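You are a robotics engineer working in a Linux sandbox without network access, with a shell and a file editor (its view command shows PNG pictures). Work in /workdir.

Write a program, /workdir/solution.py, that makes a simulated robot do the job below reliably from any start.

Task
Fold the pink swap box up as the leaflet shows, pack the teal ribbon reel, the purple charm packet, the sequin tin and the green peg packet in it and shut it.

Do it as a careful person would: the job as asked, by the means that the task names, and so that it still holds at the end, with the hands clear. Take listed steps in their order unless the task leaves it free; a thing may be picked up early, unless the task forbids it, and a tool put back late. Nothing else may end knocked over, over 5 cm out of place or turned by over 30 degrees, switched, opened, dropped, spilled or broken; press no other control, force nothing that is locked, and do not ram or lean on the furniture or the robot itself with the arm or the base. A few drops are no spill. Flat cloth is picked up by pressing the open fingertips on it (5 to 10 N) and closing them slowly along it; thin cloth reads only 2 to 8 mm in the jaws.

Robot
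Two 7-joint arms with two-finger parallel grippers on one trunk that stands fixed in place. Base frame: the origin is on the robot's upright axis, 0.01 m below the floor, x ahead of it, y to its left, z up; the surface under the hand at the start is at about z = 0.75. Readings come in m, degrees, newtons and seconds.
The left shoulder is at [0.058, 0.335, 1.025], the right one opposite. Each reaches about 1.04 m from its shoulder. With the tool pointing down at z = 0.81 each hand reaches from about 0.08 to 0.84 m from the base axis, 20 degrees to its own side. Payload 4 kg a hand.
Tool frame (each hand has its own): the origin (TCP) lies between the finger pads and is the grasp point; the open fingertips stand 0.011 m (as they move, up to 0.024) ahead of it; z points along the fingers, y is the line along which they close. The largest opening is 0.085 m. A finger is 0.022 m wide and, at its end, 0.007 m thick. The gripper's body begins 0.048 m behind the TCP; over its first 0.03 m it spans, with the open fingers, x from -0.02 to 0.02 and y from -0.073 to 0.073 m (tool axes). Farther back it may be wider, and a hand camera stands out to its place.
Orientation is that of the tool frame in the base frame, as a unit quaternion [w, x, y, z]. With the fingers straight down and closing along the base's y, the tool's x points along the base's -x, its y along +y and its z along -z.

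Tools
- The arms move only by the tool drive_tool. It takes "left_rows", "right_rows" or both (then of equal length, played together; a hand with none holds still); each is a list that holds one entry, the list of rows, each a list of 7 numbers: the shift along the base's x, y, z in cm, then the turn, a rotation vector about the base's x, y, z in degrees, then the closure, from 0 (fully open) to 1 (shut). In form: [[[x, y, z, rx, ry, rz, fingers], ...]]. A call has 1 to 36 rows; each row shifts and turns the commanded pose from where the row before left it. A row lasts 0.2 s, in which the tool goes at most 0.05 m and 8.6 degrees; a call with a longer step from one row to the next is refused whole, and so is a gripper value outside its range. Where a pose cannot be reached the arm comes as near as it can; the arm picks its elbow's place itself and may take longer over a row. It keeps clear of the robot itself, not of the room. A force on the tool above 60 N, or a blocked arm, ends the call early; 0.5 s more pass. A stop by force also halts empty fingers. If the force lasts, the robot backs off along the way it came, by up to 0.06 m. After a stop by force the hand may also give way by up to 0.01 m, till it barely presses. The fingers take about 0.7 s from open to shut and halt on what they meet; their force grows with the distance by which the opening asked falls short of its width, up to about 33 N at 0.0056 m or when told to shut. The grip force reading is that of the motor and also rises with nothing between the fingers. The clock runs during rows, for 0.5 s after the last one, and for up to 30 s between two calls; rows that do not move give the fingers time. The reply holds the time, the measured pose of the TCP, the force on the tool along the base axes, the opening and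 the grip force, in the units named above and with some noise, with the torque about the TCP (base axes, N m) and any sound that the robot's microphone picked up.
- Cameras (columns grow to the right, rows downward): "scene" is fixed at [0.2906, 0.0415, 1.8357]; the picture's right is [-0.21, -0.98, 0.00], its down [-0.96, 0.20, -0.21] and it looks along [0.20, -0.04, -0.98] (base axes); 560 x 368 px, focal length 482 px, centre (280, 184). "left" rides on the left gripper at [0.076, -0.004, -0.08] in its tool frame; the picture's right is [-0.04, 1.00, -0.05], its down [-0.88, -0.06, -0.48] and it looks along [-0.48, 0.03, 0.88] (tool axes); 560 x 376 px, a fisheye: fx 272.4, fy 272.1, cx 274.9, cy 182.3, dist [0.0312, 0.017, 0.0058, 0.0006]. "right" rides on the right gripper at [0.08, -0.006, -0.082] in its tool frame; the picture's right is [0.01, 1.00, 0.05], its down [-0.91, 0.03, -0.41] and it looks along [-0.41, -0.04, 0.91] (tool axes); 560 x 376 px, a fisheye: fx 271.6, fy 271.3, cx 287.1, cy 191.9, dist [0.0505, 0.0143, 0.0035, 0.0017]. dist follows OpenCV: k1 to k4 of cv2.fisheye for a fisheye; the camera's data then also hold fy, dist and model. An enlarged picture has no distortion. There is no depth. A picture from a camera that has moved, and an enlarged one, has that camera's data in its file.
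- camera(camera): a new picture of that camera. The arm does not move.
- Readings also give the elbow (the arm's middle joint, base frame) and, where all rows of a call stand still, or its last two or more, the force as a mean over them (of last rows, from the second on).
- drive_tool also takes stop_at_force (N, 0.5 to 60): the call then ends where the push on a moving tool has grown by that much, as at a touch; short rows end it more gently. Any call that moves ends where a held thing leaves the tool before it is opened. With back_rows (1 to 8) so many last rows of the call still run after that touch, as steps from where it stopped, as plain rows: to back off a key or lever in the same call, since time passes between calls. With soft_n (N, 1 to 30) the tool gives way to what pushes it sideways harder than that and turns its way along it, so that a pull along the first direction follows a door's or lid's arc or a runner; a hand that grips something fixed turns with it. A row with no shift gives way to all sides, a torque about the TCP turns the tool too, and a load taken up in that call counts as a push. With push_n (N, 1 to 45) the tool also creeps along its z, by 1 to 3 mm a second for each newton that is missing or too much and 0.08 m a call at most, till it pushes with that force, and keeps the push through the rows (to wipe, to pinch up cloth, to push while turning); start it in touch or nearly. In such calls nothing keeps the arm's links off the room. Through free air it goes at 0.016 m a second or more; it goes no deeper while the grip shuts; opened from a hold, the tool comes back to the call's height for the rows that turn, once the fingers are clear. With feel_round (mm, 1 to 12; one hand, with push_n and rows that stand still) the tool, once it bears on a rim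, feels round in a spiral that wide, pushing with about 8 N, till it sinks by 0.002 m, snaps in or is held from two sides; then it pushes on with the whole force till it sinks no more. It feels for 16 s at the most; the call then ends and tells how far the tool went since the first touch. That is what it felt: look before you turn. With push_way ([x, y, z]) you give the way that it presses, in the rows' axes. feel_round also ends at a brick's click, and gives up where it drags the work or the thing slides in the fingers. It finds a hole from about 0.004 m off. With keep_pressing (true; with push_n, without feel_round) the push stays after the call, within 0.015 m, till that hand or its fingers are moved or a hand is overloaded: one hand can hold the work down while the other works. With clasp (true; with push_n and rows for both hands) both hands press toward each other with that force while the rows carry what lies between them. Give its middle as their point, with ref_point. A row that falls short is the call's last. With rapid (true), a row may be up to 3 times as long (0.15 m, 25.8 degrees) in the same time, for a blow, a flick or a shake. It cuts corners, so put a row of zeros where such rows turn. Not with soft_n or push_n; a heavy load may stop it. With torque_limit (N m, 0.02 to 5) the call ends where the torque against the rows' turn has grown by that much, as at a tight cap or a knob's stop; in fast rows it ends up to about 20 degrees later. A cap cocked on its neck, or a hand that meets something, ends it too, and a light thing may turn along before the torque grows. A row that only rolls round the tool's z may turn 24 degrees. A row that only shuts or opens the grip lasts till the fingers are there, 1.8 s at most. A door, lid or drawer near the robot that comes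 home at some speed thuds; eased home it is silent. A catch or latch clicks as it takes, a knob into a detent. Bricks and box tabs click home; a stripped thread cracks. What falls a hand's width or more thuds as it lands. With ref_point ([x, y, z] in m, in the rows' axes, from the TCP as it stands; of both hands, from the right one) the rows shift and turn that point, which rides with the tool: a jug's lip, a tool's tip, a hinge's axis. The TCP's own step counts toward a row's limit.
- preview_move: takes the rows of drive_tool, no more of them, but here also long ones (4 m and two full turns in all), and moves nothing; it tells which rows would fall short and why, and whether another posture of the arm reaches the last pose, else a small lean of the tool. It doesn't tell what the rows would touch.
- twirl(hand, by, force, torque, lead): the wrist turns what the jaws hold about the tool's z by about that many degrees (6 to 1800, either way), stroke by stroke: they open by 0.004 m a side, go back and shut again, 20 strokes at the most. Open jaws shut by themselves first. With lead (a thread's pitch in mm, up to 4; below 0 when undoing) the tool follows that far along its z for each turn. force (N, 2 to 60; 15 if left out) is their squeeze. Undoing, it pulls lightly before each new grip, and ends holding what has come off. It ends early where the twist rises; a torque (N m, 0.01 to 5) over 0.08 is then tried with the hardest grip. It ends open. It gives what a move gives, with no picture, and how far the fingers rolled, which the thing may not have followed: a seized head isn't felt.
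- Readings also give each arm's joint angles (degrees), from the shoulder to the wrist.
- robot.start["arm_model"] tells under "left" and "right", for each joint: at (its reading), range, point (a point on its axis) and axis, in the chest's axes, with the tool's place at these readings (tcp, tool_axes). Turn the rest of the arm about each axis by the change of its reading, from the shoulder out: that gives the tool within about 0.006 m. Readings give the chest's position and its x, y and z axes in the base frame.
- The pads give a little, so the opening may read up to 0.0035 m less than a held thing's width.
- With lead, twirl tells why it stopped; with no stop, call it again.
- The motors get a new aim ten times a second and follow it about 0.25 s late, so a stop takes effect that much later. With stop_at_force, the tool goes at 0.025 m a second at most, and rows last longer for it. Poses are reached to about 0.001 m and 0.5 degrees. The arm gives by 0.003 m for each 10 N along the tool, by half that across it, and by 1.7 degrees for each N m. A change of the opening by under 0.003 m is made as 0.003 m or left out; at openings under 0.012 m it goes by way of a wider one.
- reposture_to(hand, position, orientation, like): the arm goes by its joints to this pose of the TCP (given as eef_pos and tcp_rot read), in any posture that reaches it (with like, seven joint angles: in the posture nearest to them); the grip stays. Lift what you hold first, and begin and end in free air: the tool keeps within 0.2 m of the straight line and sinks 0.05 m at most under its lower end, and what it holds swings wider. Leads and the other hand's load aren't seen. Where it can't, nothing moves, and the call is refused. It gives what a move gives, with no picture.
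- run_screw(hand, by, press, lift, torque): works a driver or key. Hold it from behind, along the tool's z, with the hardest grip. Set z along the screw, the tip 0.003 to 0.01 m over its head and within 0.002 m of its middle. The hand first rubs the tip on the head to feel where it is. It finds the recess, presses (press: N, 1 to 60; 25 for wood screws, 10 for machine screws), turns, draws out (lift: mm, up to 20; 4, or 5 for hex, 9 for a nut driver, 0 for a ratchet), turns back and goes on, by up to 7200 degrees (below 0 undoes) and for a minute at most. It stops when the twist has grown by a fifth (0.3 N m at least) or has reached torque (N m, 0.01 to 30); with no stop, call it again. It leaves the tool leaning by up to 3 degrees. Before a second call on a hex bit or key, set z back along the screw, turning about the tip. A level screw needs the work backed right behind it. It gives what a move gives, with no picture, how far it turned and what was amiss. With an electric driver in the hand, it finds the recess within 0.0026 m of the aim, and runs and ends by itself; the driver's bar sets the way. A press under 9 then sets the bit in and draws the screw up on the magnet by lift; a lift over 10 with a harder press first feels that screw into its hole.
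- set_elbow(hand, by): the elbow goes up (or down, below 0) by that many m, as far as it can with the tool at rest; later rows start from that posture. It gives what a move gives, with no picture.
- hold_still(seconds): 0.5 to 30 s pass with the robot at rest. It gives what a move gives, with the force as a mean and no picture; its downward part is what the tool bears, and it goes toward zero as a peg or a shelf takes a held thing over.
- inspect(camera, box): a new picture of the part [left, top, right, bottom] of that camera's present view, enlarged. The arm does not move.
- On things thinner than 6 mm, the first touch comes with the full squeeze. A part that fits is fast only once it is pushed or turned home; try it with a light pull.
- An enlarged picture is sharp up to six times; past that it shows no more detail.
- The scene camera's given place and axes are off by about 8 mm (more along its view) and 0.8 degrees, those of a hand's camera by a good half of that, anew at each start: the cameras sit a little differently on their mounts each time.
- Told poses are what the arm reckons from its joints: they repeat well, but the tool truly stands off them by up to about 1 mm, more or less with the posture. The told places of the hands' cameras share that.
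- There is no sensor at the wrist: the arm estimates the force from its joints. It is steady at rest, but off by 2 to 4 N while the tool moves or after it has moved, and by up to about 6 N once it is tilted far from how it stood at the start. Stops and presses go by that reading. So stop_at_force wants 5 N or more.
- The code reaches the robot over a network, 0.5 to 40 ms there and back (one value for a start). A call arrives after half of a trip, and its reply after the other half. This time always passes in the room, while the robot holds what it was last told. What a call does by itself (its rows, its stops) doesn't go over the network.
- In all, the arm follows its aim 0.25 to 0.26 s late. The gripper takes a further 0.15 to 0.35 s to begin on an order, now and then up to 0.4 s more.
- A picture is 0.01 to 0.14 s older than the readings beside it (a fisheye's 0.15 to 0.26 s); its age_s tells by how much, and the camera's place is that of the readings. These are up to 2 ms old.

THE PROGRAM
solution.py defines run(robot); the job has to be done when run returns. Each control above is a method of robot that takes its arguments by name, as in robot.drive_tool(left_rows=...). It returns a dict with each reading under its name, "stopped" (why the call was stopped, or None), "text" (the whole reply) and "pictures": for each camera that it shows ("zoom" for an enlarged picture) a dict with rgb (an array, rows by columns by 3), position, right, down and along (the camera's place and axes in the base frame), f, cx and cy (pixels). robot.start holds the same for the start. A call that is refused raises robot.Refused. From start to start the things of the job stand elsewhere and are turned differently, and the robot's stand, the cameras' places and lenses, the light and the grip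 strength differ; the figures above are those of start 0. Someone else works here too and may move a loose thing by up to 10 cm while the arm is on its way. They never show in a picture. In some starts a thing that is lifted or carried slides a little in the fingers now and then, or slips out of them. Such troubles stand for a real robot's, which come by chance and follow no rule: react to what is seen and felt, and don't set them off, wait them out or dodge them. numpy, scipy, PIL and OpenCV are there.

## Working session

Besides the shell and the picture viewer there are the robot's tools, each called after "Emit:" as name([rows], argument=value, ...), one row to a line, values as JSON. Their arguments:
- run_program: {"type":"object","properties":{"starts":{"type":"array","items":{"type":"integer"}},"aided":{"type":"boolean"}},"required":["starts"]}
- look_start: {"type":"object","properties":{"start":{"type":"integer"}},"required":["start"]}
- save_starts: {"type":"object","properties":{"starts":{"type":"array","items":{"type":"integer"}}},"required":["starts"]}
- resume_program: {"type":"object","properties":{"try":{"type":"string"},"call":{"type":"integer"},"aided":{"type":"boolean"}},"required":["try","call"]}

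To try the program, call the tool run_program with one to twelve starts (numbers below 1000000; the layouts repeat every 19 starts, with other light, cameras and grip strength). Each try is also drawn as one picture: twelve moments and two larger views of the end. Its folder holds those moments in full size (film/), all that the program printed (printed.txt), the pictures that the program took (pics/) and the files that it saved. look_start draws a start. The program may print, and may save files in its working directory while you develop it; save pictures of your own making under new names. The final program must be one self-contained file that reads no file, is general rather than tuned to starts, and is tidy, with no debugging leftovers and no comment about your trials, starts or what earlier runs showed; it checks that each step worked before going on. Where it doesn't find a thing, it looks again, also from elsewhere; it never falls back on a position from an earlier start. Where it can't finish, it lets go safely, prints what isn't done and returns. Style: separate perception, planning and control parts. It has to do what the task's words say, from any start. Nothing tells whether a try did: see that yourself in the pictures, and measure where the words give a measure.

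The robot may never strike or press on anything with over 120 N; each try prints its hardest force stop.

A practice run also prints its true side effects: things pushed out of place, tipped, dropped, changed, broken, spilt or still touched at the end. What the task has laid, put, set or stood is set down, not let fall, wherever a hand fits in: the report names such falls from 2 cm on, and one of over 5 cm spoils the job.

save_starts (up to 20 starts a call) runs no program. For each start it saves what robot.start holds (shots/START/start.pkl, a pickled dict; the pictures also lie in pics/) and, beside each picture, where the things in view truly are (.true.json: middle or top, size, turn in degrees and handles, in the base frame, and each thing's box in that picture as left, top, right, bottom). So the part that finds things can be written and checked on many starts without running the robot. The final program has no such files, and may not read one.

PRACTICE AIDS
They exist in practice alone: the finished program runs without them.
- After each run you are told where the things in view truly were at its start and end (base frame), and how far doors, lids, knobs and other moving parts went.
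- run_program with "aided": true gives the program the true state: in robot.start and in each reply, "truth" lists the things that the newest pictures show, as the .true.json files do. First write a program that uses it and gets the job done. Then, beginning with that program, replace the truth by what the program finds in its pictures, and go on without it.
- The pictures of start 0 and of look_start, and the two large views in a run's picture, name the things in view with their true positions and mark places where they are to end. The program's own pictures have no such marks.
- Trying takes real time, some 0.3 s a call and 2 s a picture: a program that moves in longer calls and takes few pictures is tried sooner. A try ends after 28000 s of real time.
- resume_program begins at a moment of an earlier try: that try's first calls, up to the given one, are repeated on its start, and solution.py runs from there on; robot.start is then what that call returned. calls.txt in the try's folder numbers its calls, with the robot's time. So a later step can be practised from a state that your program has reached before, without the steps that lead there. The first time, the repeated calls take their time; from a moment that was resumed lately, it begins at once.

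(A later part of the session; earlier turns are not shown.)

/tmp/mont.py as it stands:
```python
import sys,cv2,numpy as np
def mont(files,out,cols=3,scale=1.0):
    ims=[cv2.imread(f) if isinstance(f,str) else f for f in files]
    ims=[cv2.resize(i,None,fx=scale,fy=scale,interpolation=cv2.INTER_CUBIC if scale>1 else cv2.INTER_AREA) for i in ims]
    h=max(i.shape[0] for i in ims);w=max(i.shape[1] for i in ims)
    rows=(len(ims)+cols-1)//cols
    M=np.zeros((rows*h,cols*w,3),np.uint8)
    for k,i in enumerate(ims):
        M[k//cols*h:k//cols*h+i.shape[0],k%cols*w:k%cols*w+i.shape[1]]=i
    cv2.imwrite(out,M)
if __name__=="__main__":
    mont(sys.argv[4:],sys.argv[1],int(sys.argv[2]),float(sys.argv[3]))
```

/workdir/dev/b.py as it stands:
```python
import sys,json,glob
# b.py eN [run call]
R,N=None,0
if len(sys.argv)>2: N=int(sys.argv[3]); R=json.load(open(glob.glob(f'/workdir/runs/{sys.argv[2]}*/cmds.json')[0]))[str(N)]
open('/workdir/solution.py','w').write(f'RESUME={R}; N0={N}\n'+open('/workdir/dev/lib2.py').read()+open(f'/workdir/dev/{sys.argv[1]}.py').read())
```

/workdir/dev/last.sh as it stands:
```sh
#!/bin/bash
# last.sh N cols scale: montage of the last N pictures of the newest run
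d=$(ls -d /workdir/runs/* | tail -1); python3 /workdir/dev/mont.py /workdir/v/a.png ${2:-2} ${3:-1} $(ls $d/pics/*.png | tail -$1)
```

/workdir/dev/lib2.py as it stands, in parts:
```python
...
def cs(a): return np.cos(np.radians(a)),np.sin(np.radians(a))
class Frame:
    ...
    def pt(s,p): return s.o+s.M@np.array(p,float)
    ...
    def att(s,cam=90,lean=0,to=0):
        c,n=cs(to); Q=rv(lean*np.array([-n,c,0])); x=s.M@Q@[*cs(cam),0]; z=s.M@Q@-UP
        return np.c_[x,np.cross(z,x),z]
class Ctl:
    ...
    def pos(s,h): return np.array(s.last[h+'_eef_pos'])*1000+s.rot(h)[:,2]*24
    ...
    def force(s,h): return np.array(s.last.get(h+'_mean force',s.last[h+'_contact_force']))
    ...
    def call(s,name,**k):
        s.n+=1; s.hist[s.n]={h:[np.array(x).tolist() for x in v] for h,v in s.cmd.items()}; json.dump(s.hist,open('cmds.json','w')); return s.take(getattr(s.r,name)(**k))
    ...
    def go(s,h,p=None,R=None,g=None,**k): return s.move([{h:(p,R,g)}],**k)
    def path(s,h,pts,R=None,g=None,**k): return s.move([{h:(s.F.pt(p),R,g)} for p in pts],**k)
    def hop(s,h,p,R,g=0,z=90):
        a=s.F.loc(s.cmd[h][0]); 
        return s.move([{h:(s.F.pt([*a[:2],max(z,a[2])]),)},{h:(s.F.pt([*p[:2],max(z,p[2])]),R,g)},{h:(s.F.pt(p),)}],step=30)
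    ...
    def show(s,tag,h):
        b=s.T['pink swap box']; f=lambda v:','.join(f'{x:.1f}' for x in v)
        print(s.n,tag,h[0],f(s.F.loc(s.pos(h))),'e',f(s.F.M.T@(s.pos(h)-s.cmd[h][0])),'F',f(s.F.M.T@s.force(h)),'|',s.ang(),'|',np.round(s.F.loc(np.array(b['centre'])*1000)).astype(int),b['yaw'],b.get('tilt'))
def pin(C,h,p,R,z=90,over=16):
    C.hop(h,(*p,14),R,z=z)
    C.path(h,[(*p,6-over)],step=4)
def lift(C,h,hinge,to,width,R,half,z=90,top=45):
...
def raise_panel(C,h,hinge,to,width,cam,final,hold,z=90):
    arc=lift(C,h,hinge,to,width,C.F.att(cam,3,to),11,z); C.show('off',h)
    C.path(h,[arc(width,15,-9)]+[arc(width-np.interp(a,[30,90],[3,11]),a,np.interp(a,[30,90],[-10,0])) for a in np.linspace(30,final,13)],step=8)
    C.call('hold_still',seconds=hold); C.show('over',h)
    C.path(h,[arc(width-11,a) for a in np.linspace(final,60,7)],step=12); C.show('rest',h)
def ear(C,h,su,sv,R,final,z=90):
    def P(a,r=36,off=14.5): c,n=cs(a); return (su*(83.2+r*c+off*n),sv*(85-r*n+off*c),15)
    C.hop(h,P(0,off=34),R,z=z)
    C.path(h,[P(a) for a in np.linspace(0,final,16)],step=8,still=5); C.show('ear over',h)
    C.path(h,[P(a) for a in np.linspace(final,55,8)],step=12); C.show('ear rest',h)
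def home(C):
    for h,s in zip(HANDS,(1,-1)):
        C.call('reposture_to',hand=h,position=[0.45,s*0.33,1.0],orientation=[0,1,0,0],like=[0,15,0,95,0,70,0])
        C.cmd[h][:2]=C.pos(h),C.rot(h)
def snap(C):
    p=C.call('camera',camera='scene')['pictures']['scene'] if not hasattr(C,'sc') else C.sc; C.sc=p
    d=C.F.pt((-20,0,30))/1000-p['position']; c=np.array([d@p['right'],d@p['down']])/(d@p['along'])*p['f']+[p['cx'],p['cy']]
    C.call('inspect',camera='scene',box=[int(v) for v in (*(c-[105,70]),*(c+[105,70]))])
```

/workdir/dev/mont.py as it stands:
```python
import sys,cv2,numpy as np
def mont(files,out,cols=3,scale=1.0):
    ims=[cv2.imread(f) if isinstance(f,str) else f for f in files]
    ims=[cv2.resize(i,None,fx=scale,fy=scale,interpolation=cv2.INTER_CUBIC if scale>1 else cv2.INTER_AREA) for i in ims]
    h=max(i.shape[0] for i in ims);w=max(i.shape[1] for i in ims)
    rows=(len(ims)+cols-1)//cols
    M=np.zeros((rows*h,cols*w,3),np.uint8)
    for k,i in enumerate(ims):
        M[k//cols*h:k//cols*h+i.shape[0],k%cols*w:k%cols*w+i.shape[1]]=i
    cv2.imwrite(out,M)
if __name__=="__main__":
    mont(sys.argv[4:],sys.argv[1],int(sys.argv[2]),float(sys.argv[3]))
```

Emit:
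resume_program(try="018_start0", call=40, aided=true)

```text
start 0: the program ran to its end; ended at 160 s after 23 calls; force stops 0; side effects: swap box is still touched; picture: runs/021_start0/film.png
truly, at the start (base frame, m): pink swap box middle [0.48, 0.058, 0.751], turned -176.0 degrees; teal ribbon reel middle [0.595, 0.382, 0.759], turned 146.0 degrees; pink swap box inside top [0.48, 0.057, 0.753], turned -176.0 degrees; purple charm packet middle [0.643, -0.376, 0.759], turned -118.0 degrees; sequin tin middle [0.426, 0.412, 0.76], turned 52.0 degrees; green peg packet middle [0.497, -0.311, 0.758], turned 176.0 degrees; pink swap box wall top middle [0.471, 0.196, 0.751], turned to -0.0 degrees (shut 90.0, open 0.0); pink swap box inner wall middle [0.47, 0.223, 0.751], turned to 0.0 degrees (shut 90.0, open 0.0); pink swap box front wall middle [0.473, 0.169, 0.751], turned to -0.0 degrees (shut 90.0, open 0.0); pink swap box left front ear middle [0.578, 0.177, 0.751], turned to -0.0 degrees (shut 90.0, open 0.0); pink swap box right front ear middle [0.368, 0.164, 0.751], turned to -0.0 degrees (shut 90.0, open 0.0); pink swap box right lid wing middle [0.398, -0.167, 0.751], turned to 0.0 degrees (shut 90.0, open 0.0); pink swap box lid middle [0.493, -0.158, 0.751], turned to 0.0 degrees (shut 90.0, open 0.0); pink swap box left side middle [0.585, 0.065, 0.751], turned to 0.0 degrees (shut 90.0, open 0.0); pink swap box lid flap middle [0.5, -0.258, 0.751], turned to 0.0 degrees (shut 90.0, open 0.0); pink swap box right back ear middle [0.382, -0.058, 0.751], turned to 0.0 degrees (shut 90.0, open 0.0)
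truly, at the end (base frame, m): pink swap box middle [0.483, 0.058, 0.751], turned -176.0 degrees; teal ribbon reel middle [0.595, 0.382, 0.759], turned 146.0 degrees; pink swap box inside top [0.483, 0.056, 0.753], turned -176.0 degrees; purple charm packet middle [0.643, -0.376, 0.759], turned -118.0 degrees; sequin tin middle [0.426, 0.412, 0.76], turned 52.0 degrees; green peg packet middle [0.497, -0.311, 0.758], turned 176.0 degrees; pink swap box back wall middle [0.491, -0.052, 0.751], turned to 0.0 degrees (shut 90.0, open 0.0); pink swap box right back ear middle [0.428, -0.033, 0.781], turned to 81.8 degrees (shut 90.0, open 0.0); pink swap box left back ear middle [0.551, -0.026, 0.781], turned to 78.1 degrees (shut 90.0, open 0.0); pink swap box right side middle [0.396, 0.052, 0.775], turned to 76.3 degrees (shut 90.0, open 0.0); pink swap box left side middle [0.571, 0.064, 0.775], turned to 74.7 degrees (shut 90.0, open 0.0); pink swap box inner wall middle [0.472, 0.222, 0.756], turned to 0.5 degrees (shut 90.0, open 0.0); pink swap box wall top middle [0.474, 0.196, 0.752], turned to 7.4 degrees (shut 90.0, open 0.0); pink swap box front wall middle [0.476, 0.169, 0.751], turned to -0.0 degrees (shut 90.0, open 0.0); pink swap box left front ear middle [0.538, 0.155, 0.782], turned to 70.4 degrees (shut 90.0, open 0.0); pink swap box right front ear middle [0.417, 0.146, 0.781], turned to 72.6 degrees (shut 90.0, open 0.0)
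truly, parts that move: pink swap box wall top turns from 90 (shut) to 0 (open) degrees: -0 at the start, -0 to 16.8 on the way, 7.4 at the end; pink swap box inner wall turns from 90 (shut) to 0 (open) degrees: 0 at the start, 0 to 15.2 on the way, 0.5 at the end; pink swap box front wall turns from 90 (shut) to 0 (open) degrees: -0 at the start, -0 to 0.8 on the way, -0 at the end; pink swap box left front ear turns from 90 (shut) to 0 (open) degrees: -0 at the start, -0 to 70.5 on the way, 70.4 at the end; pink swap box right front ear turns from 90 (shut) to 0 (open) degrees: -0 at the start, -0 to 72.6 on the way, 72.6 at the end; pink swap box right lid wing turns from 90 (shut) to 0 (open) degrees: 0 at the start, 0 to 0 on the way, 0 at the end; pink swap box lid turns from 90 (shut) to 0 (open) degrees: 0 at the start, 0 to 0 on the way, 0 at the end; pink swap box left side turns from 90 (shut) to 0 (open) degrees: 0 at the start, 0 to 74.7 on the way, 74.7 at the end
43 edge l 190.2,0.2,0.1 e 9.2,0.2,1.1 F 16.6,1.3,3.3 | lbear=78 lfear=70 lside=75 rbear=82 rfear=73 rside=76 | [-2 -1  1] -176.0 0
44 kink l 182.1,0.1,27.1 e 6.2,0.1,0.1 F 12.5,-0.1,2.6 | iwall=15 wtop=17 | [-2 -1  1] -176.0 0
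45 swing l 162.3,0.3,54.2 e -0.6,0.3,-0.0 F 0.6,-1.2,-2.4 | wtop=8 | [-2 -1  1] -176.0 0
46 swing l 140.1,0.2,75.0 e -0.7,0.2,0.0 F 0.3,-1.5,-2.1 |  | [-2 -1  1] -176.0 0
47 swing l 112.5,0.7,86.7 e -0.3,0.7,-0.1 F 0.5,-0.2,-3.0 |  | [-2 -1  1] -176.0 0
48 off l 188.3,0.3,80.8 e -0.5,0.3,-1.1 F -0.6,0.5,-3.0 |  | [-1 -1  1] -176.0 0
50 under l 169.1,0.3,14.9 e -0.2,0.3,-0.6 F 0.2,-0.5,-2.0 | wtop=7 | [-1 -1  1] -176.0 0
51 up l 143.6,0.4,57.0 e -0.4,0.4,-1.3 F -0.3,1.3,-2.7 |  | [-1 -1  1] -176.0 0
52 up l 119.3,0.3,71.3 e -0.6,0.3,-0.9 F 0.9,-1.0,0.5 |  | [-1 -1  1] -176.0 0
53 up l 92.4,0.1,75.9 e -0.2,0.1,-1.1 F 0.5,1.7,-2.3 |  | [-1 -1  1] -176.0 0
56 over l 83.7,-0.1,76.8 e -0.6,-0.1,-0.6 F -0.4,0.6,-1.4 |  | [-1 -1  1] -176.0 0
57 over l 75.8,0.3,74.8 e -0.8,0.3,-0.9 F 1.1,0.5,-0.6 |  | [-1 -1  1] -176.0 0
58 over l 69.2,0.3,71.1 e -0.7,0.3,-1.0 F 0.7,0.1,-0.8 |  | [-1 -1  1] -176.0 0
59 over l 64.0,-0.1,65.5 e -0.9,-0.1,-1.5 F 1.3,0.9,-0.2 |  | [-1 -1  1] -176.0 0
60 over l 60.7,0.3,60.0 e -1.0,0.3,-0.8 F -0.7,0.6,1.0 |  | [-1 -1  1] -176.0 0
62 rest l 169.8,0.3,93.5 e -0.2,0.3,-1.5 F 1.1,2.2,-0.1 |  | [-1 -1  1] -176.0 0
```

```bash
cd /workdir && dev/last.sh 3 3 1
```

```text
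(no output)
```

View /workdir/v/a.png

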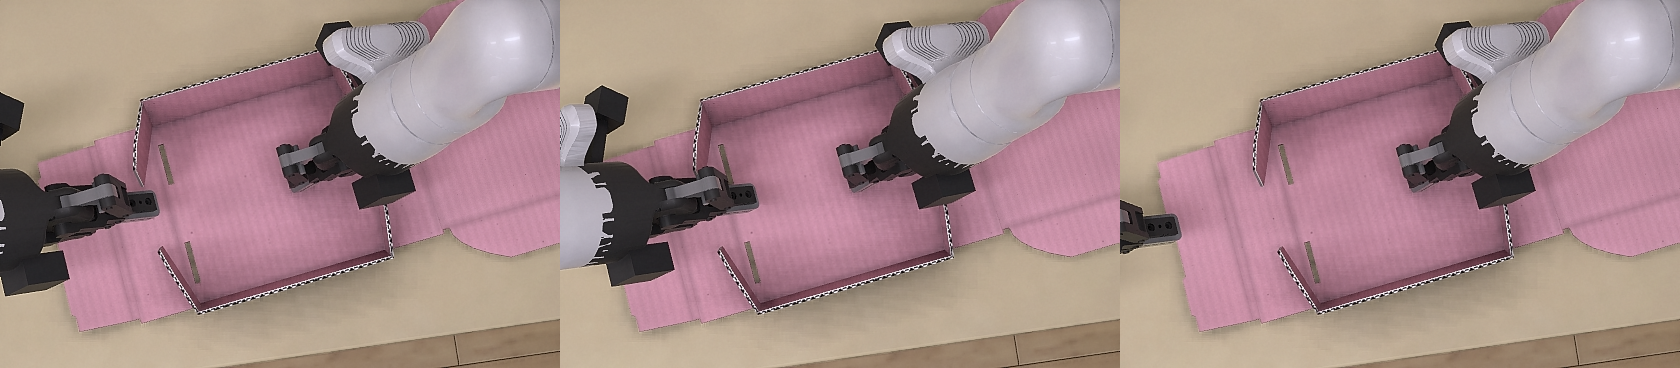

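```bash
cd /workdir && cat > dev/e9.py <<'E'
def run(robot):
    C=Ctl(robot); F=C.F=Frame([482,58.6,749.7],93.6); A,B=F.A,F.B; h=A
    lift(C,A,(138,0),0,48.5,F.att(270,3,0),6.5,z=40,top=33); C.show('off',A)
    L=42; G=36; c,n=cs(L); R=F.att(270,L,0)
    off=np.array([-G/2*c-1.8*n,0,G/2*n-1.8*c])
    arc=lambda r,a,z=1.6: np.array((86.6+r*cs(a)[0],0,z+r*cs(a)[1]))+off
    C.path(h,[arc(112,0,14)],R=R,g=G); C.path(h,[arc(108,0,6.5*n-1)],step=3); C.show('down',h); print(off)
    C.path(h,[arc(92,0,6.5*n)],step=3); C.show('under',h)
    for a0 in(5,20,35,50,65,80):
        C.path(h,[arc(np.interp(a,[0,25],[92,84]),a) for a in range(a0,a0+15,3)],step=8); C.show('up',h)
    snap(C)
    for a in (105,120,135,150,165):
        C.path(h,[arc(36,a,49.6)],step=4); C.show('over',h)
    snap(C)
    C.path(A,[arc(40,120,49.6),arc(90,80),arc(90,30)],step=12); C.show('rest',A)
    snap(C)
E
python3 dev/b.py e9 018 40
```

```text
(no output)
```

Emit:
resume_program(try="018_start0", call=40, aided=true)

```text
start 0: the program ran to its end; ended at 158 s after 24 calls; force stops 0; side effects: swap box is still touched; picture: runs/022_start0/film.png
truly, at the start (base frame, m): pink swap box middle [0.48, 0.058, 0.751], turned -176.0 degrees; teal ribbon reel middle [0.595, 0.382, 0.759], turned 146.0 degrees; pink swap box inside top [0.48, 0.057, 0.753], turned -176.0 degrees; purple charm packet middle [0.643, -0.376, 0.759], turned -118.0 degrees; sequin tin middle [0.426, 0.412, 0.76], turned 52.0 degrees; green peg packet middle [0.497, -0.311, 0.758], turned 176.0 degrees; pink swap box wall top middle [0.471, 0.196, 0.751], turned to -0.0 degrees (shut 90.0, open 0.0); pink swap box inner wall middle [0.47, 0.223, 0.751], turned to 0.0 degrees (shut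 90.0, open 0.0); pink swap box front wall middle [0.473, 0.169, 0.751], turned to -0.0 degrees (shut 90.0, open 0.0); pink swap box left front ear middle [0.578, 0.177, 0.751], turned to -0.0 degrees (shut 90.0, open 0.0); pink swap box right front ear middle [0.368, 0.164, 0.751], turned to -0.0 degrees (shut 90.0, open 0.0); pink swap box right lid wing middle [0.398, -0.167, 0.751], turned to 0.0 degrees (shut 90.0, open 0.0); pink swap box lid middle [0.493, -0.158, 0.751], turned to 0.0 degrees (shut 90.0, open 0.0); pink swap box left side middle [0.585, 0.065, 0.751], turned to 0.0 degrees (shut 90.0, open 0.0); pink swap box lid flap middle [0.5, -0.258, 0.751], turned to 0.0 degrees (shut 90.0, open 0.0); pink swap box right back ear middle [0.382, -0.058, 0.751], turned to 0.0 degrees (shut 90.0, open 0.0)
truly, at the end (base frame, m): pink swap box middle [0.483, 0.058, 0.751], turned -176.0 degrees; teal ribbon reel middle [0.595, 0.382, 0.759], turned 146.0 degrees; pink swap box inside top [0.483, 0.056, 0.753], turned -176.0 degrees; purple charm packet middle [0.643, -0.376, 0.759], turned -118.0 degrees; sequin tin middle [0.426, 0.412, 0.76], turned 52.0 degrees; green peg packet middle [0.497, -0.311, 0.758], turned 176.0 degrees; pink swap box inner wall middle [0.472, 0.223, 0.751], turned to 0.0 degrees (shut 90.0, open 0.0); pink swap box back wall middle [0.491, -0.053, 0.751], turned to 0.0 degrees (shut 90.0, open 0.0); pink swap box wall top middle [0.474, 0.196, 0.751], turned to -0.0 degrees (shut 90.0, open 0.0); pink swap box right back ear middle [0.428, -0.033, 0.781], turned to 81.8 degrees (shut 90.0, open 0.0); pink swap box left back ear middle [0.552, -0.026, 0.781], turned to 78.1 degrees (shut 90.0, open 0.0); pink swap box front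 wall middle [0.476, 0.168, 0.751], turned to 0.0 degrees (shut 90.0, open 0.0); pink swap box right side middle [0.396, 0.052, 0.775], turned to 76.3 degrees (shut 90.0, open 0.0); pink swap box left side middle [0.571, 0.064, 0.775], turned to 74.7 degrees (shut 90.0, open 0.0); pink swap box right front ear middle [0.417, 0.145, 0.781], turned to 72.6 degrees (shut 90.0, open 0.0); pink swap box left front ear middle [0.538, 0.155, 0.782], turned to 70.4 degrees (shut 90.0, open 0.0)
truly, parts that move: pink swap box wall top turns from 90 (shut) to 0 (open) degrees: -0 at the start, -0 to 14.3 on the way, -0 at the end; pink swap box inner wall turns from 90 (shut) to 0 (open) degrees: 0 at the start, 0 to 14.2 on the way, 0 at the end; pink swap box front wall turns from 90 (shut) to 0 (open) degrees: -0 at the start, -0 to -0 on the way, 0 at the end; pink swap box left front ear turns from 90 (shut) to 0 (open) degrees: -0 at the start, -0 to 70.5 on the way, 70.4 at the end; pink swap box right front ear turns from 90 (shut) to 0 (open) degrees: -0 at the start, -0 to 72.6 on the way, 72.6 at the end; pink swap box right lid wing turns from 90 (shut) to 0 (open) degrees: 0 at the start, 0 to 0 on the way, 0 at the end; pink swap box lid turns from 90 (shut) to 0 (open) degrees: 0 at the start, 0 to 0 on the way, 0 at the end; pink swap box left side turns from 90 (shut) to 0 (open) degrees: 0 at the start, 0 to 74.7 on the way, 74.7 at the end
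43 edge l 189.9,0.5,0.1 e 8.9,0.5,1.1 F 16.6,0.6,2.9 | lbear=78 lfear=70 lside=75 rbear=82 rfear=73 rside=76 | [-2 -1  1] -176.0 0
44 lifted l 183.7,0.4,23.2 e 6.3,0.4,0.6 F 12.1,-0.5,2.2 | iwall=14 wtop=14 | [-2 -1  1] -176.0 0
45 off l 202.5,0.7,4.1 e -0.5,0.7,-0.5 F 0.3,0.1,-1.0 |  | [-2 -1  1] -176.0 0
47 down l 179.7,0.5,15.0 e -0.3,0.5,0.9 F 2.8,0.1,4.8 |  | [-2 -1  1] -176.0 0
[-14.58104195   0.          10.70669023]
48 under l 164.3,0.3,16.4 e 0.3,0.3,1.4 F 4.2,1.4,3.4 |  | [-2 -1  1] -176.0 0
49 up l 153.8,0.3,38.2 e -1.0,0.3,0.6 F 0.8,0.2,-1.5 |  | [-2 -1  1] -176.0 0
50 up l 142.4,1.1,57.2 e -0.9,1.1,0.4 F 1.1,0.1,-0.6 |  | [-2 -1  1] -176.0 0
51 up l 129.2,0.7,73.5 e -0.2,0.7,-0.3 F 0.9,0.8,-2.0 |  | [-2 -1  1] -176.0 0
52 up l 110.6,0.7,86.9 e -0.8,0.7,0.4 F -1.1,-0.8,-2.0 |  | [-2 -1  1] -176.0 0
53 up l 90.5,0.6,94.5 e -0.4,0.6,0.3 F 0.8,0.0,-0.5 |  | [-1 -1  1] -176.0 0
54 up l 68.4,0.7,96.8 e -0.7,0.7,0.5 F 0.9,0.0,-2.7 |  | [-1 -1  1] -176.0 0
57 over l 62.1,0.5,94.9 e -0.6,0.5,-0.2 F 1.6,1.5,-2.6 |  | [-1 -1  1] -176.0 0
58 over l 53.6,0.5,91.4 e -0.4,0.5,-0.1 F 1.3,0.2,-0.7 |  | [-1 -1  1] -176.0 0
59 over l 45.6,0.1,86.5 e -0.9,0.1,0.7 F 1.2,1.7,-0.3 |  | [-1 -1  1] -176.0 0
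60 over l 40.4,0.6,78.5 e -0.5,0.6,0.2 F -0.4,-0.1,-2.0 |  | [-1 -1  1] -176.0 0
61 over l 36.5,-0.3,69.9 e -0.7,-0.3,0.3 F 1.4,0.4,0.3 |  | [-1 -1  1] -176.0 0
63 rest l 149.5,0.4,57.3 e -0.5,0.4,-0.0 F -0.3,-0.8,-2.2 |  | [-1 -1  1] -176.0 0
```

```bash
cd /workdir && dev/last.sh 3 3 1
```

```text
(no output)
```

View /workdir/v/a.png

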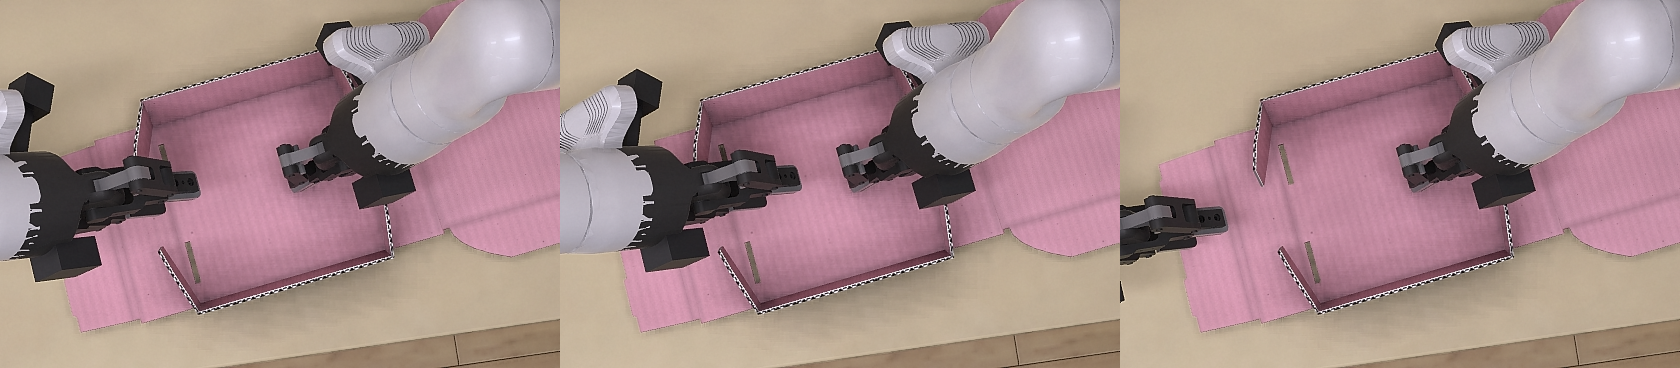

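```bash
cd /workdir
cat > dev/e9.py <<'E'
def run(robot):
    C=Ctl(robot); F=C.F=Frame([482,58.6,749.7],93.6); A,B=F.A,F.B; h=A
    lift(C,A,(137,0),0,49.5,F.att(270,3,0),6.5,z=40,top=69); C.show('off',A)
    L=40; c,n=cs(L); R=F.att(270,L,0)
    off=np.array([6.5*c,0,-6.5*n])
    arc=lambda r,a,z=1.6: np.array((85+r*cs(a)[0],0,z+r*cs(a)[1]))+off
    C.path(h,[arc(112,0,14)],R=R)
    C.path(h,[arc(88,0,12)],step=6); C.show('under',h)
    for a0 in(10,30,50,70,90):
        C.path(h,[arc(np.interp(a,[5,20],[88,76]),a) for a in range(a0,min(a0+20,105),4)],step=8); C.show('up',h)
    snap(C)
    for a in (135,150,165,180,195):
        C.path(h,[arc(30,a,49.6)+UP*np.interp(a,[130,170],[0,9])],step=4); C.show('over',h)
    snap(C)
    C.path(A,[arc(40,150,49.6),arc(40,120,49.6),arc(90,80),arc(90,30)],step=12); C.show('rest',A)
    snap(C)
E
python3 dev/b.py e9 018 40
```

```text
(no output)
```

Emit:
resume_program(try="018_start0", call=40, aided=true)

```text
start 0: the program ran to its end; ended at 158 s after 22 calls; force stops 0; side effects: swap box is still touched; picture: runs/023_start0/film.png
truly, at the start (base frame, m): pink swap box middle [0.48, 0.058, 0.751], turned -176.0 degrees; teal ribbon reel middle [0.595, 0.382, 0.759], turned 146.0 degrees; pink swap box inside top [0.48, 0.057, 0.753], turned -176.0 degrees; purple charm packet middle [0.643, -0.376, 0.759], turned -118.0 degrees; sequin tin middle [0.426, 0.412, 0.76], turned 52.0 degrees; green peg packet middle [0.497, -0.311, 0.758], turned 176.0 degrees; pink swap box wall top middle [0.471, 0.196, 0.751], turned to -0.0 degrees (shut 90.0, open 0.0); pink swap box inner wall middle [0.47, 0.223, 0.751], turned to 0.0 degrees (shut 90.0, open 0.0); pink swap box front wall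 middle [0.473, 0.169, 0.751], turned to -0.0 degrees (shut 90.0, open 0.0); pink swap box left front ear middle [0.578, 0.177, 0.751], turned to -0.0 degrees (shut 90.0, open 0.0); pink swap box right front ear middle [0.368, 0.164, 0.751], turned to -0.0 degrees (shut 90.0, open 0.0); pink swap box right lid wing middle [0.398, -0.167, 0.751], turned to 0.0 degrees (shut 90.0, open 0.0); pink swap box lid middle [0.493, -0.158, 0.751], turned to 0.0 degrees (shut 90.0, open 0.0); pink swap box left side middle [0.585, 0.065, 0.751], turned to 0.0 degrees (shut 90.0, open 0.0); pink swap box lid flap middle [0.5, -0.258, 0.751], turned to 0.0 degrees (shut 90.0, open 0.0); pink swap box right back ear middle [0.382, -0.058, 0.751], turned to 0.0 degrees (shut 90.0, open 0.0)
truly, at the end (base frame, m): pink swap box middle [0.484, 0.057, 0.751], turned -176.0 degrees; teal ribbon reel middle [0.595, 0.382, 0.759], turned 146.0 degrees; pink swap box inside top [0.484, 0.055, 0.753], turned -176.0 degrees; purple charm packet middle [0.643, -0.376, 0.759], turned -118.0 degrees; sequin tin middle [0.426, 0.412, 0.76], turned 52.0 degrees; green peg packet middle [0.497, -0.311, 0.758], turned 176.0 degrees; pink swap box inner wall middle [0.475, 0.182, 0.814], turned to 32.9 degrees (shut 90.0, open 0.0); pink swap box wall top middle [0.476, 0.18, 0.787], turned to 13.8 degrees (shut 90.0, open 0.0); pink swap box back wall middle [0.491, -0.054, 0.751], turned to 0.0 degrees (shut 90.0, open 0.0); pink swap box right back ear middle [0.428, -0.034, 0.781], turned to 81.8 degrees (shut 90.0, open 0.0); pink swap box left back ear middle [0.552, -0.028, 0.782], turned to 78.1 degrees (shut 90.0, open 0.0); pink swap box front wall middle [0.477, 0.161, 0.768], turned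 to 43.1 degrees (shut 90.0, open 0.0); pink swap box right side middle [0.396, 0.051, 0.775], turned to 75.4 degrees (shut 90.0, open 0.0); pink swap box left side middle [0.571, 0.063, 0.775], turned to 74.6 degrees (shut 90.0, open 0.0); pink swap box right front ear middle [0.417, 0.145, 0.782], turned to 72.6 degrees (shut 90.0, open 0.0); pink swap box left front ear middle [0.539, 0.153, 0.782], turned to 71.1 degrees (shut 90.0, open 0.0)
truly, parts that move: pink swap box wall top turns from 90 (shut) to 0 (open) degrees: -0 at the start, -0 to 29.4 on the way, 13.8 at the end; pink swap box inner wall turns from 90 (shut) to 0 (open) degrees: 0 at the start, 0 to 63.9 on the way, 32.9 at the end; pink swap box front wall turns from 90 (shut) to 0 (open) degrees: -0 at the start, -0 to 85.5 on the way, 43.1 at the end; pink swap box left front ear turns from 90 (shut) to 0 (open) degrees: -0 at the start, -0 to 105.5 on the way, 71.1 at the end; pink swap box right front ear turns from 90 (shut) to 0 (open) degrees: -0 at the start, -0 to 102.8 on the way, 72.6 at the end; pink swap box right lid wing turns from 90 (shut) to 0 (open) degrees: 0 at the start, 0 to 0 on the way, 0 at the end; pink swap box lid turns from 90 (shut) to 0 (open) degrees: 0 at the start, 0 to 0 on the way, 0 at the end; pink swap box left side turns from 90 (shut) to 0 (open) degrees: 0 at the start, 0 to 74.7 on the way, 74.6 at the end
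43 edge l 189.7,0.2,0.0 e 8.7,0.2,1.0 F 16.9,0.8,3.3 | lbear=78 lfear=70 lside=75 rbear=82 rfear=73 rside=76 | [-2 -1  1] -176.0 0
44 lifted l 162.3,0.1,44.1 e 4.0,0.1,3.6 F 9.4,1.2,8.7 | iwall=41 wtop=24 | [-2 -1  1] -176.0 0
45 off l 202.8,0.6,3.8 e -0.2,0.6,-0.8 F 0.3,1.1,-1.2 | iwall=16 wtop=8 | [-2 -1  1] -176.0 0
47 under l 186.0,0.0,8.5 e 8.0,0.0,0.7 F 15.0,3.3,5.3 | wtop=7 | [-2 -1  1] -176.0 0
48 up l 161.9,-0.9,34.4 e 3.6,-0.9,3.7 F 9.0,2.3,7.9 | iwall=47 wtop=20 | [-3 -1  1] -176.0 0
49 up l 144.3,-0.4,51.7 e 1.6,-0.4,-0.4 F 3.1,0.2,0.1 | fwall=12 iwall=48 wtop=25 | [-2 -2  1] -176.0 0
50 up l 121.5,-0.2,67.3 e 0.6,-0.2,0.4 F 2.9,-0.5,-2.2 | fwall=32 iwall=49 wtop=27 | [-2 -2  1] -176.0 0
51 up l 96.2,-0.1,73.5 e 0.9,-0.1,0.2 F 2.4,-0.4,-0.2 | fwall=50 iwall=51 lfear=73 lside=72 rfear=75 rside=74 | [-2 -2  1] -176.0 0
52 up l 74.0,-0.3,72.7 e -0.2,-0.3,0.9 F 1.3,-0.9,-0.2 | fwall=67 iwall=52 lfear=81 rfear=82 rside=73 wtop=28 | [-2 -2  1] -176.0 0
55 over l 68.3,-0.0,69.8 e -0.4,-0.0,2.1 F 1.8,-2.1,4.0 | fwall=71 iwall=55 lfear=84 rfear=83 wtop=29 | [-2 -2  1] -176.0 0
56 over l 62.5,0.1,68.2 e -1.5,0.1,3.2 F 2.4,-0.6,6.4 | fwall=76 iwall=56 lfear=91 rfear=89 | [-2 -2  1] -176.0 0
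57 over l 58.3,0.1,66.3 e -2.7,0.1,5.2 F -0.3,-0.2,10.2 | fwall=80 lfear=97 rfear=95 rside=74 | [-2 -2  1] -176.0 0
58 over l 55.2,0.3,64.3 e -4.8,0.3,9.9 F -3.7,0.6,21.5 | fwall=83 iwall=61 lfear=101 lside=73 rfear=99 wtop=25 | [-2 -2  1] -176.0 0
59 over l 52.4,-0.0,62.5 e -8.6,-0.0,15.8 F -6.0,-1.6,33.3 | fwall=86 iwall=64 lfear=105 lside=74 rfear=103 rside=75 wtop=23 | [-2 -2  1] -176.0 0
61 rest l 168.1,1.4,42.3 e 0.1,1.4,-0.1 F 0.2,0.5,-2.2 | fwall=43 iwall=33 lfear=71 lside=75 rfear=73 wtop=14 | [-2 -2  1] -176.0 0
```

```bash
cd /workdir && dev/last.sh 3 3 1
```

```text
(no output)
```

View /workdir/v/a.png

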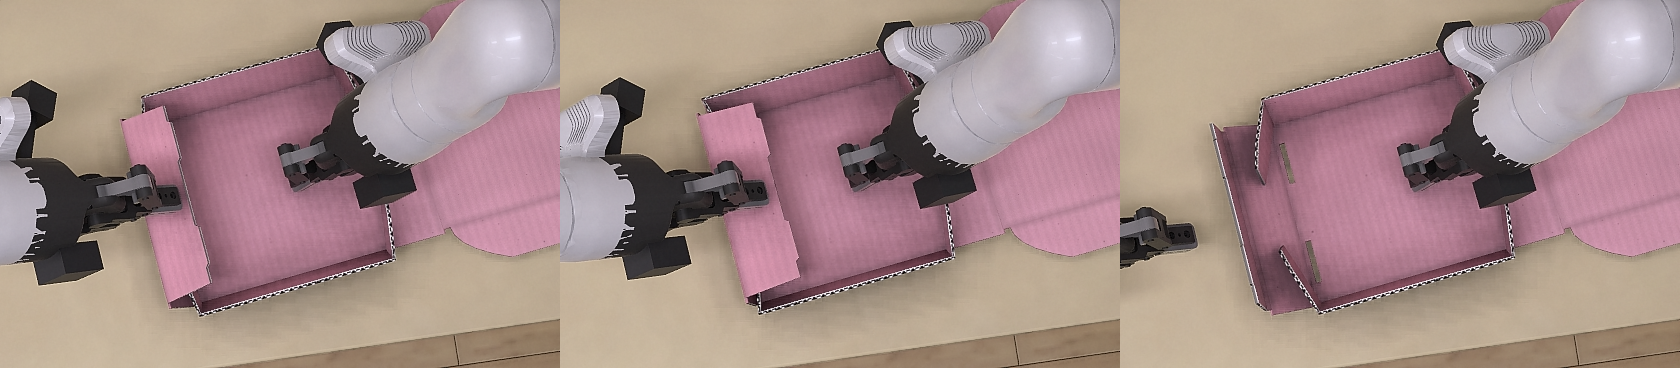

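```bash
cd /workdir
python3 - <<'E'
s=open('/workdir/dev/lib2.py').read()
s=s.replace("C.hop(h,P(0,off=34),R,z=z)\n    C.path(h,[P(a) for a in np.linspace(0,final,16)]","C.hop(h,P(-35,off=30),R,z=z)\n    C.path(h,[P(a) for a in np.linspace(-35,final,19)]")
s+='''def front(C,h):
    F=C.F
    lift(C,h,(137,0),0,49.5,F.att(270,3,0),6.5,z=40,top=81); C.show('off',h)
    L=40; c,n=cs(L); R=F.att(270,L,0)
    off=np.array([6.5*c,0,-6.5*n])
    arc=lambda r,a,z=1.6: np.array((85+r*cs(a)[0],0,z+r*cs(a)[1]))+off
    C.path(h,[arc(112,0,14)],R=R)
    C.path(h,[arc(82,0,12)],step=6); C.show('under',h)
    for a0 in(10,30,70):
        C.path(h,[arc(np.interp(a,[5,30],[82,72]),a) for a in range(a0,min(a0*2+10,103),4)],step=8); C.show('up',h)
    return arc
'''
open('/workdir/dev/lib2.py','w').write(s)
E
cat > dev/e8.py <<'E'
def run(robot):
    C=Ctl(robot); F=C.F=Frame([480,58.4,749.7],93.57); A,B=F.A,F.B
    home(C)
    pin(C,A,(15,0),F.att(270,38,0))
    for s in(-1,1): raise_panel(C,B,(-25,s*81.5),90*s,48.5,270,168,18,z=70)
    snap(C)
    F=C.F=Frame([482,57.6,749.7],93.6)
    for s in(1,-1): ear(C,B,-1,s,F.att(270),160,z=70)
    C.hop(B,(-150,0,100),F.att(270,30,180))
    C.hop(A,(150,0,100),F.att(270))
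    pin(C,B,(-25,0),F.att(270,30,180))
    for s in(1,-1): ear(C,A,1,s,F.att(270),150,z=70)
    C.hop(A,(200,0,100),F.att(270)); C.show('end',A)
    snap(C)
    arc=front(C,A); snap(C)
    for a in (145,160,175):
        C.path(A,[arc(28,a,49.6)+UP*np.interp(a,[130,170],[0,7])],step=4); C.show('over',A)
    snap(C)
E
python3 dev/b.py e8
```

```text
(no output)
```

Emit:
run_program(starts=[0], aided=true)

```text
start 0: the program ran to its end; ended at 176 s after 55 calls; force stops 0; side effects: swap box is still touched; swap box inner is still touched; picture: runs/024_start0/film.png
truly, at the start (base frame, m): pink swap box middle [0.48, 0.058, 0.751], turned -176.0 degrees; teal ribbon reel middle [0.595, 0.382, 0.759], turned 146.0 degrees; pink swap box inside top [0.48, 0.057, 0.753], turned -176.0 degrees; purple charm packet middle [0.643, -0.376, 0.759], turned -118.0 degrees; sequin tin middle [0.426, 0.412, 0.76], turned 52.0 degrees; green peg packet middle [0.497, -0.311, 0.758], turned 176.0 degrees; pink swap box wall top middle [0.471, 0.196, 0.751], turned to -0.0 degrees (shut 90.0, open 0.0); pink swap box inner wall middle [0.47, 0.223, 0.751], turned to 0.0 degrees (shut 90.0, open 0.0); pink swap box front wall middle [0.473, 0.169, 0.751], turned to -0.0 degrees (shut 90.0, open 0.0); pink swap box left front ear middle [0.578, 0.177, 0.751], turned to -0.0 degrees (shut 90.0, open 0.0); pink swap box right front ear middle [0.368, 0.164, 0.751], turned to -0.0 degrees (shut 90.0, open 0.0); pink swap box right lid wing middle [0.398, -0.167, 0.751], turned to 0.0 degrees (shut 90.0, open 0.0); pink swap box lid middle [0.493, -0.158, 0.751], turned to 0.0 degrees (shut 90.0, open 0.0); pink swap box left side middle [0.585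, 0.065, 0.751], turned to 0.0 degrees (shut 90.0, open 0.0); pink swap box lid flap middle [0.5, -0.258, 0.751], turned to 0.0 degrees (shut 90.0, open 0.0); pink swap box right back ear middle [0.382, -0.058, 0.751], turned to 0.0 degrees (shut 90.0, open 0.0)
truly, at the end (base frame, m): pink swap box middle [0.486, 0.058, 0.751], turned -175.0 degrees; teal ribbon reel middle [0.595, 0.382, 0.759], turned 146.0 degrees; pink swap box inside top [0.486, 0.056, 0.753], turned -175.0 degrees; purple charm packet middle [0.643, -0.376, 0.759], turned -118.0 degrees; sequin tin middle [0.426, 0.412, 0.76], turned 52.0 degrees; green peg packet middle [0.497, -0.311, 0.758], turned 176.0 degrees; pink swap box wall top middle [0.478, 0.142, 0.803], turned to 25.8 degrees (shut 90.0, open 0.0); pink swap box inner wall middle [0.48, 0.117, 0.804], turned to 66.2 degrees (shut 90.0, open 0.0); pink swap box front wall middle [0.478, 0.144, 0.776], turned to 91.0 degrees (shut 90.0, open 0.0); pink swap box right back ear middle [0.437, -0.03, 0.777], turned to 90.9 degrees (shut 90.0, open 0.0); pink swap box right front ear middle [0.425, 0.131, 0.777], turned to 100.3 degrees (shut 90.0, open 0.0); pink swap box back wall middle [0.495, -0.052, 0.751], turned to 0.0 degrees (shut 90.0, open 0.0); pink swap box right side middle [0.403, 0.051, 0.776], turned to 86.9 degrees (shut 90.0, open 0.0); pink swap box left side middle [0.591, 0.067, 0.755], turned to 8.4 degrees (shut 90.0, open 0.0); pink swap box left back ear middle [0.6, -0.043, 0.755], turned to -0.0 degrees (shut 90.0, open 0.0); pink swap box left front ear middle [0.581, 0.179, 0.755], turned to -0.0 degrees (shut 90.0, open 0.0)
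truly, parts that move: pink swap box wall top turns from 90 (shut) to 0 (open) degrees: -0 at the start, -0 to 25.8 on the way, 25.8 at the end; pink swap box inner wall turns from 90 (shut) to 0 (open) degrees: 0 at the start, 0 to 67.8 on the way, 66.2 at the end; pink swap box front wall turns from 90 (shut) to 0 (open) degrees: -0 at the start, -0 to 91 on the way, 91 at the end; pink swap box left front ear turns from 90 (shut) to 0 (open) degrees: -0 at the start, -0 to -0 on the way, -0 at the end; pink swap box right front ear turns from 90 (shut) to 0 (open) degrees: -0 at the start, -71.4 to 156.1 on the way, 100.3 at the end; pink swap box right lid wing turns from 90 (shut) to 0 (open) degrees: 0 at the start, 0 to 0 on the way, 0 at the end; pink swap box lid turns from 90 (shut) to 0 (open) degrees: 0 at the start, 0 to 0 on the way, -0 at the end; pink swap box left side turns from 90 (shut) to 0 (open) degrees: 0 at the start, 0 to 8.4 on the way, 8.4 at the end
 2  1] -177.0 0
11 over r -25.4,-55.3,10.3 e -0.4,0.5,0.9 F -1.5,-0.4,0.6 |  | [-1  1  1] -177.0 0
12 rest r -25.9,-110.4,34.4 e -0.9,0.9,0.4 F 0.2,0.6,0.2 |  | [-1  1  1] -177.0 0
15 edge r -26.0,139.2,0.5 e -1.0,10.2,1.0 F -2.3,14.8,6.2 |  | [-1 -1  1] -177.0 0
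16 lifted r -26.6,127.9,30.4 e -1.6,7.0,-0.6 F -1.2,9.6,1.0 | rside=38 | [-2 -2  1] -177.0 0
17 off r -25.0,151.4,5.4 e -0.0,0.4,0.8 F 1.2,-1.0,0.3 | rside=14 | [-2 -2  1] -177.0 0
19 over r -24.8,54.3,16.1 e 0.2,-1.5,6.7 F -0.1,1.9,10.5 | rbear=-71 rfear=-71 rside=158 | [-2 -2  1] -176.0 0
20 rest r -25.4,111.7,34.9 e -0.4,0.4,0.9 F 0.4,-0.4,0.3 | rbear=-40 rfear=-40 rside=95 | [-2 -2  1] -176.0 0
24 ear over r -54.7,58.8,15.8 e -0.3,-0.3,0.8 F -0.7,-1.8,-0.1 | rbear=169 rside=88 | [ 1 -3  1] -175.0 0
25 ear rest r -116.0,63.7,15.9 e -0.3,-0.2,0.9 F 0.3,-1.2,1.2 | rbear=91 | [ 1 -3  1] -175.0 0
27 ear over r -54.8,-59.0,15.8 e -0.4,0.0,0.8 F -0.2,0.6,-0.3 |  | [ 1 -3  1] -175.0 0
28 ear rest r -116.1,-63.9,15.4 e -0.4,-0.1,0.4 F -0.2,-1.2,-0.7 |  | [ 1 -3  1] -175.0 0
34 ear over l 59.2,54.9,15.4 e -0.1,0.5,0.4 F 1.8,-1.9,-0.5 | rfear=156 | [ 2 -2  1] -175.0 0
35 ear rest l 115.3,63.8,15.0 e -0.4,0.0,0.0 F 0.6,-0.4,-3.1 | rfear=84 | [ 2 -2  1] -175.0 0
37 ear over l 59.5,-53.0,14.7 e 0.2,1.4,-0.3 F 0.1,1.1,-2.6 |  | [ 2 -2  1] -175.0 0
38 ear rest l 115.9,-63.2,15.5 e 0.1,0.6,0.5 F 0.5,-0.6,-2.9 |  | [ 2 -2  1] -175.0 0
39 end l 199.9,1.4,100.0 e -0.1,1.4,0.0 F -0.2,-1.4,-3.3 |  | [ 2 -3  1] -175.0 0
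43 edge l 190.8,0.6,0.1 e 9.8,0.6,1.1 F 18.5,-1.6,2.2 |  | [-1 -3  1] -175.0 0
44 lifted l 152.1,-0.7,46.8 e 2.1,-0.7,4.1 F 4.9,2.3,8.8 | iwall=68 wtop=14 | [-1 -3  1] -175.0 0
45 off l 203.0,1.6,4.3 e -0.0,1.6,-0.3 F 1.1,-0.6,-1.2 | iwall=32 wtop=5 | [-1 -3  1] -175.0 0
47 under l 171.7,0.9,7.5 e -0.2,0.9,-0.3 F -1.1,0.2,-0.4 | fwall=2 iwall=33 wtop=6 | [ 0 -4  1] -175.0 0
48 up l 156.3,1.2,28.9 e 0.2,1.2,-0.8 F 3.1,-0.1,-2.3 | fwall=12 iwall=44 wtop=10 | [ 0 -4  1] -175.0 0
49 up l 120.2,1.1,63.0 e 0.9,1.1,-0.1 F 3.0,-1.0,-2.4 | fwall=46 iwall=49 wtop=12 | [ 0 -4  1] -175.0 0
50 up l 75.0,0.9,68.6 e 0.0,0.9,0.7 F 0.0,-0.8,2.7 | fwall=83 iwall=51 rfear=89 rside=87 | [ 0 -4  1] -175.0 0
52 over l 65.9,0.7,65.9 e -1.1,0.7,1.8 F 3.2,0.4,3.1 | fwall=90 iwall=53 rfear=90 wtop=14 | [ 0 -4  1] -175.0 0
53 over l 64.1,0.7,62.7 e 0.4,0.7,2.5 F 5.0,-1.9,4.5 | fwall=91 iwall=61 wtop=18 | [ 0 -4  1] -175.0 0
54 over l 62.3,0.5,59.2 e 0.3,0.5,4.4 F 4.4,-0.1,8.8 | iwall=66 rfear=100 wtop=26 | [ 0 -4  1] -175.0 0
```

```bash
cd /workdir && dev/last.sh 4 2 1
```

```text
(no output)
```

View /workdir/v/a.png

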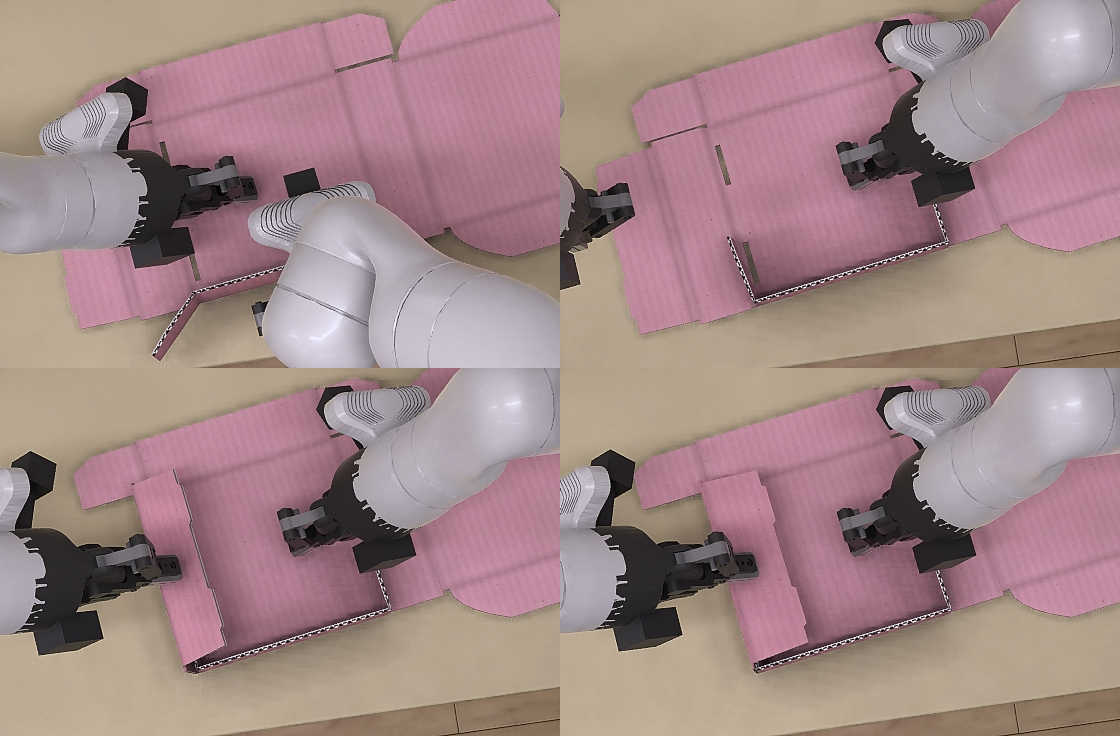

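```bash
cd /workdir
python3 - <<'E'
s=open('/workdir/dev/lib2.py').read()
a=s.index('def pin('); b=s.index('def ear(')
s=s[:a]+'''def pin(C,h,p,R,z=90,over=18):
    C.hop(h,(*p,14),R,z=z)
    C.path(h,[(*p,6-over)],step=4,still=2)
    C.go(h,C.cmd[h][0]+C.force(h)*[.55,.55,0],still=2); C.show('pin',h)
def lift(C,h,hinge,to,width,R,half,z=90,top=48):
    hinge=np.array([*hinge,1.6]); out=np.array([*cs(to),0.])
    arc=lambda r,a,dz=0: hinge+(half+r*cs(a)[0])*out+(r*cs(a)[1]+dz)*UP
    C.hop(h,arc(width+5,0,8),R,z=z)
    C.path(h,[arc(width+5,0,-3),arc(width,0,-3),arc(width-13,0,-5)],step=3,still=1); C.show('edge',h)
    C.path(h,[arc(width-13,a,-1) for a in range(0,top+1,4)],step=4); C.show('lifted',h)
    C.path(h,[arc(width+8,top-10),arc(width+12,top/2),arc(width+10,0,3)],step=8)
    return arc
def raise_panel(C,h,hinge,to,width,cam,final,hold,z=90,half=11):
  for k in range(3):
    arc=lift(C,h,hinge,to,width,C.F.att(cam,2,to),half,z); C.show('off',h)
    C.path(h,[arc(width+2,0),arc(width-8,0)]+[arc(width-11,a) for a in np.linspace(10,final,17)],step=7)
    if C.pos(h)[2]-C.cmd[h][0][2]>2.3: break
    C.show('missed',h)
  C.call('hold_still',seconds=hold); C.show('over',h)
  C.path(h,[arc(width-11,a) for a in np.linspace(final,60,7)],step=12); C.show('rest',h)
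'''+s[b:]
s+='''def jaw(C,u,z,L,G):
    c,n=cs(L); b=np.interp(G,[0,25,51,70,85],[0,1,3.5,8,13])
    return C.F.pt((u+G/2*c-b*n,0,z-G/2*n-b*c)),C.F.att(270,L,0),G
'''
open('/workdir/dev/lib2.py','w').write(s)
E
cat > dev/e8.py <<'E'
def run(robot):
    C=Ctl(robot); F=C.F=Frame([480,58.4,749.7],93.57); A,B=F.A,F.B
    home(C)
    pin(C,A,(15,0),F.att(270,38,0))
    for s in(-1,1): raise_panel(C,B,(-25,s*81.5),90*s,48.5,270,165,18,z=70)
    F=C.F=Frame([482,57.6,749.7],93.6)
    for s in(1,-1): ear(C,B,-1,s,F.att(270),150,z=70)
    C.hop(B,(-150,0,100),F.att(270,30,180))
    C.hop(A,(150,0,100),F.att(270))
    pin(C,B,(-25,0),F.att(270,30,180))
    for s in(1,-1): ear(C,A,1,s,F.att(270),145,z=70)
    C.hop(A,(200,0,100),F.att(270)); C.show('end',A)
    snap(C)
    arc=front(C,A)
    C.path(A,[arc(72,a) for a in(90,75,60)]+[(160,0,55)]); C.show('rest',A)
    for w in [(160,62,25,34),(110,66,25,34),(85,68,25,34),(68,63,20,34),(60,52,15,34),(57,35,5,34),(64,25,0,26),(72,18,0,17),(77,14,0,11)]:
        C.go(A,*jaw(C,*w),step=6,still=2); C.show('tuck',A)
        if w[1]==35: snap(C)
    snap(C); C.call('camera',camera=A)
E
python3 dev/b.py e8
```

```text
(no output)
```

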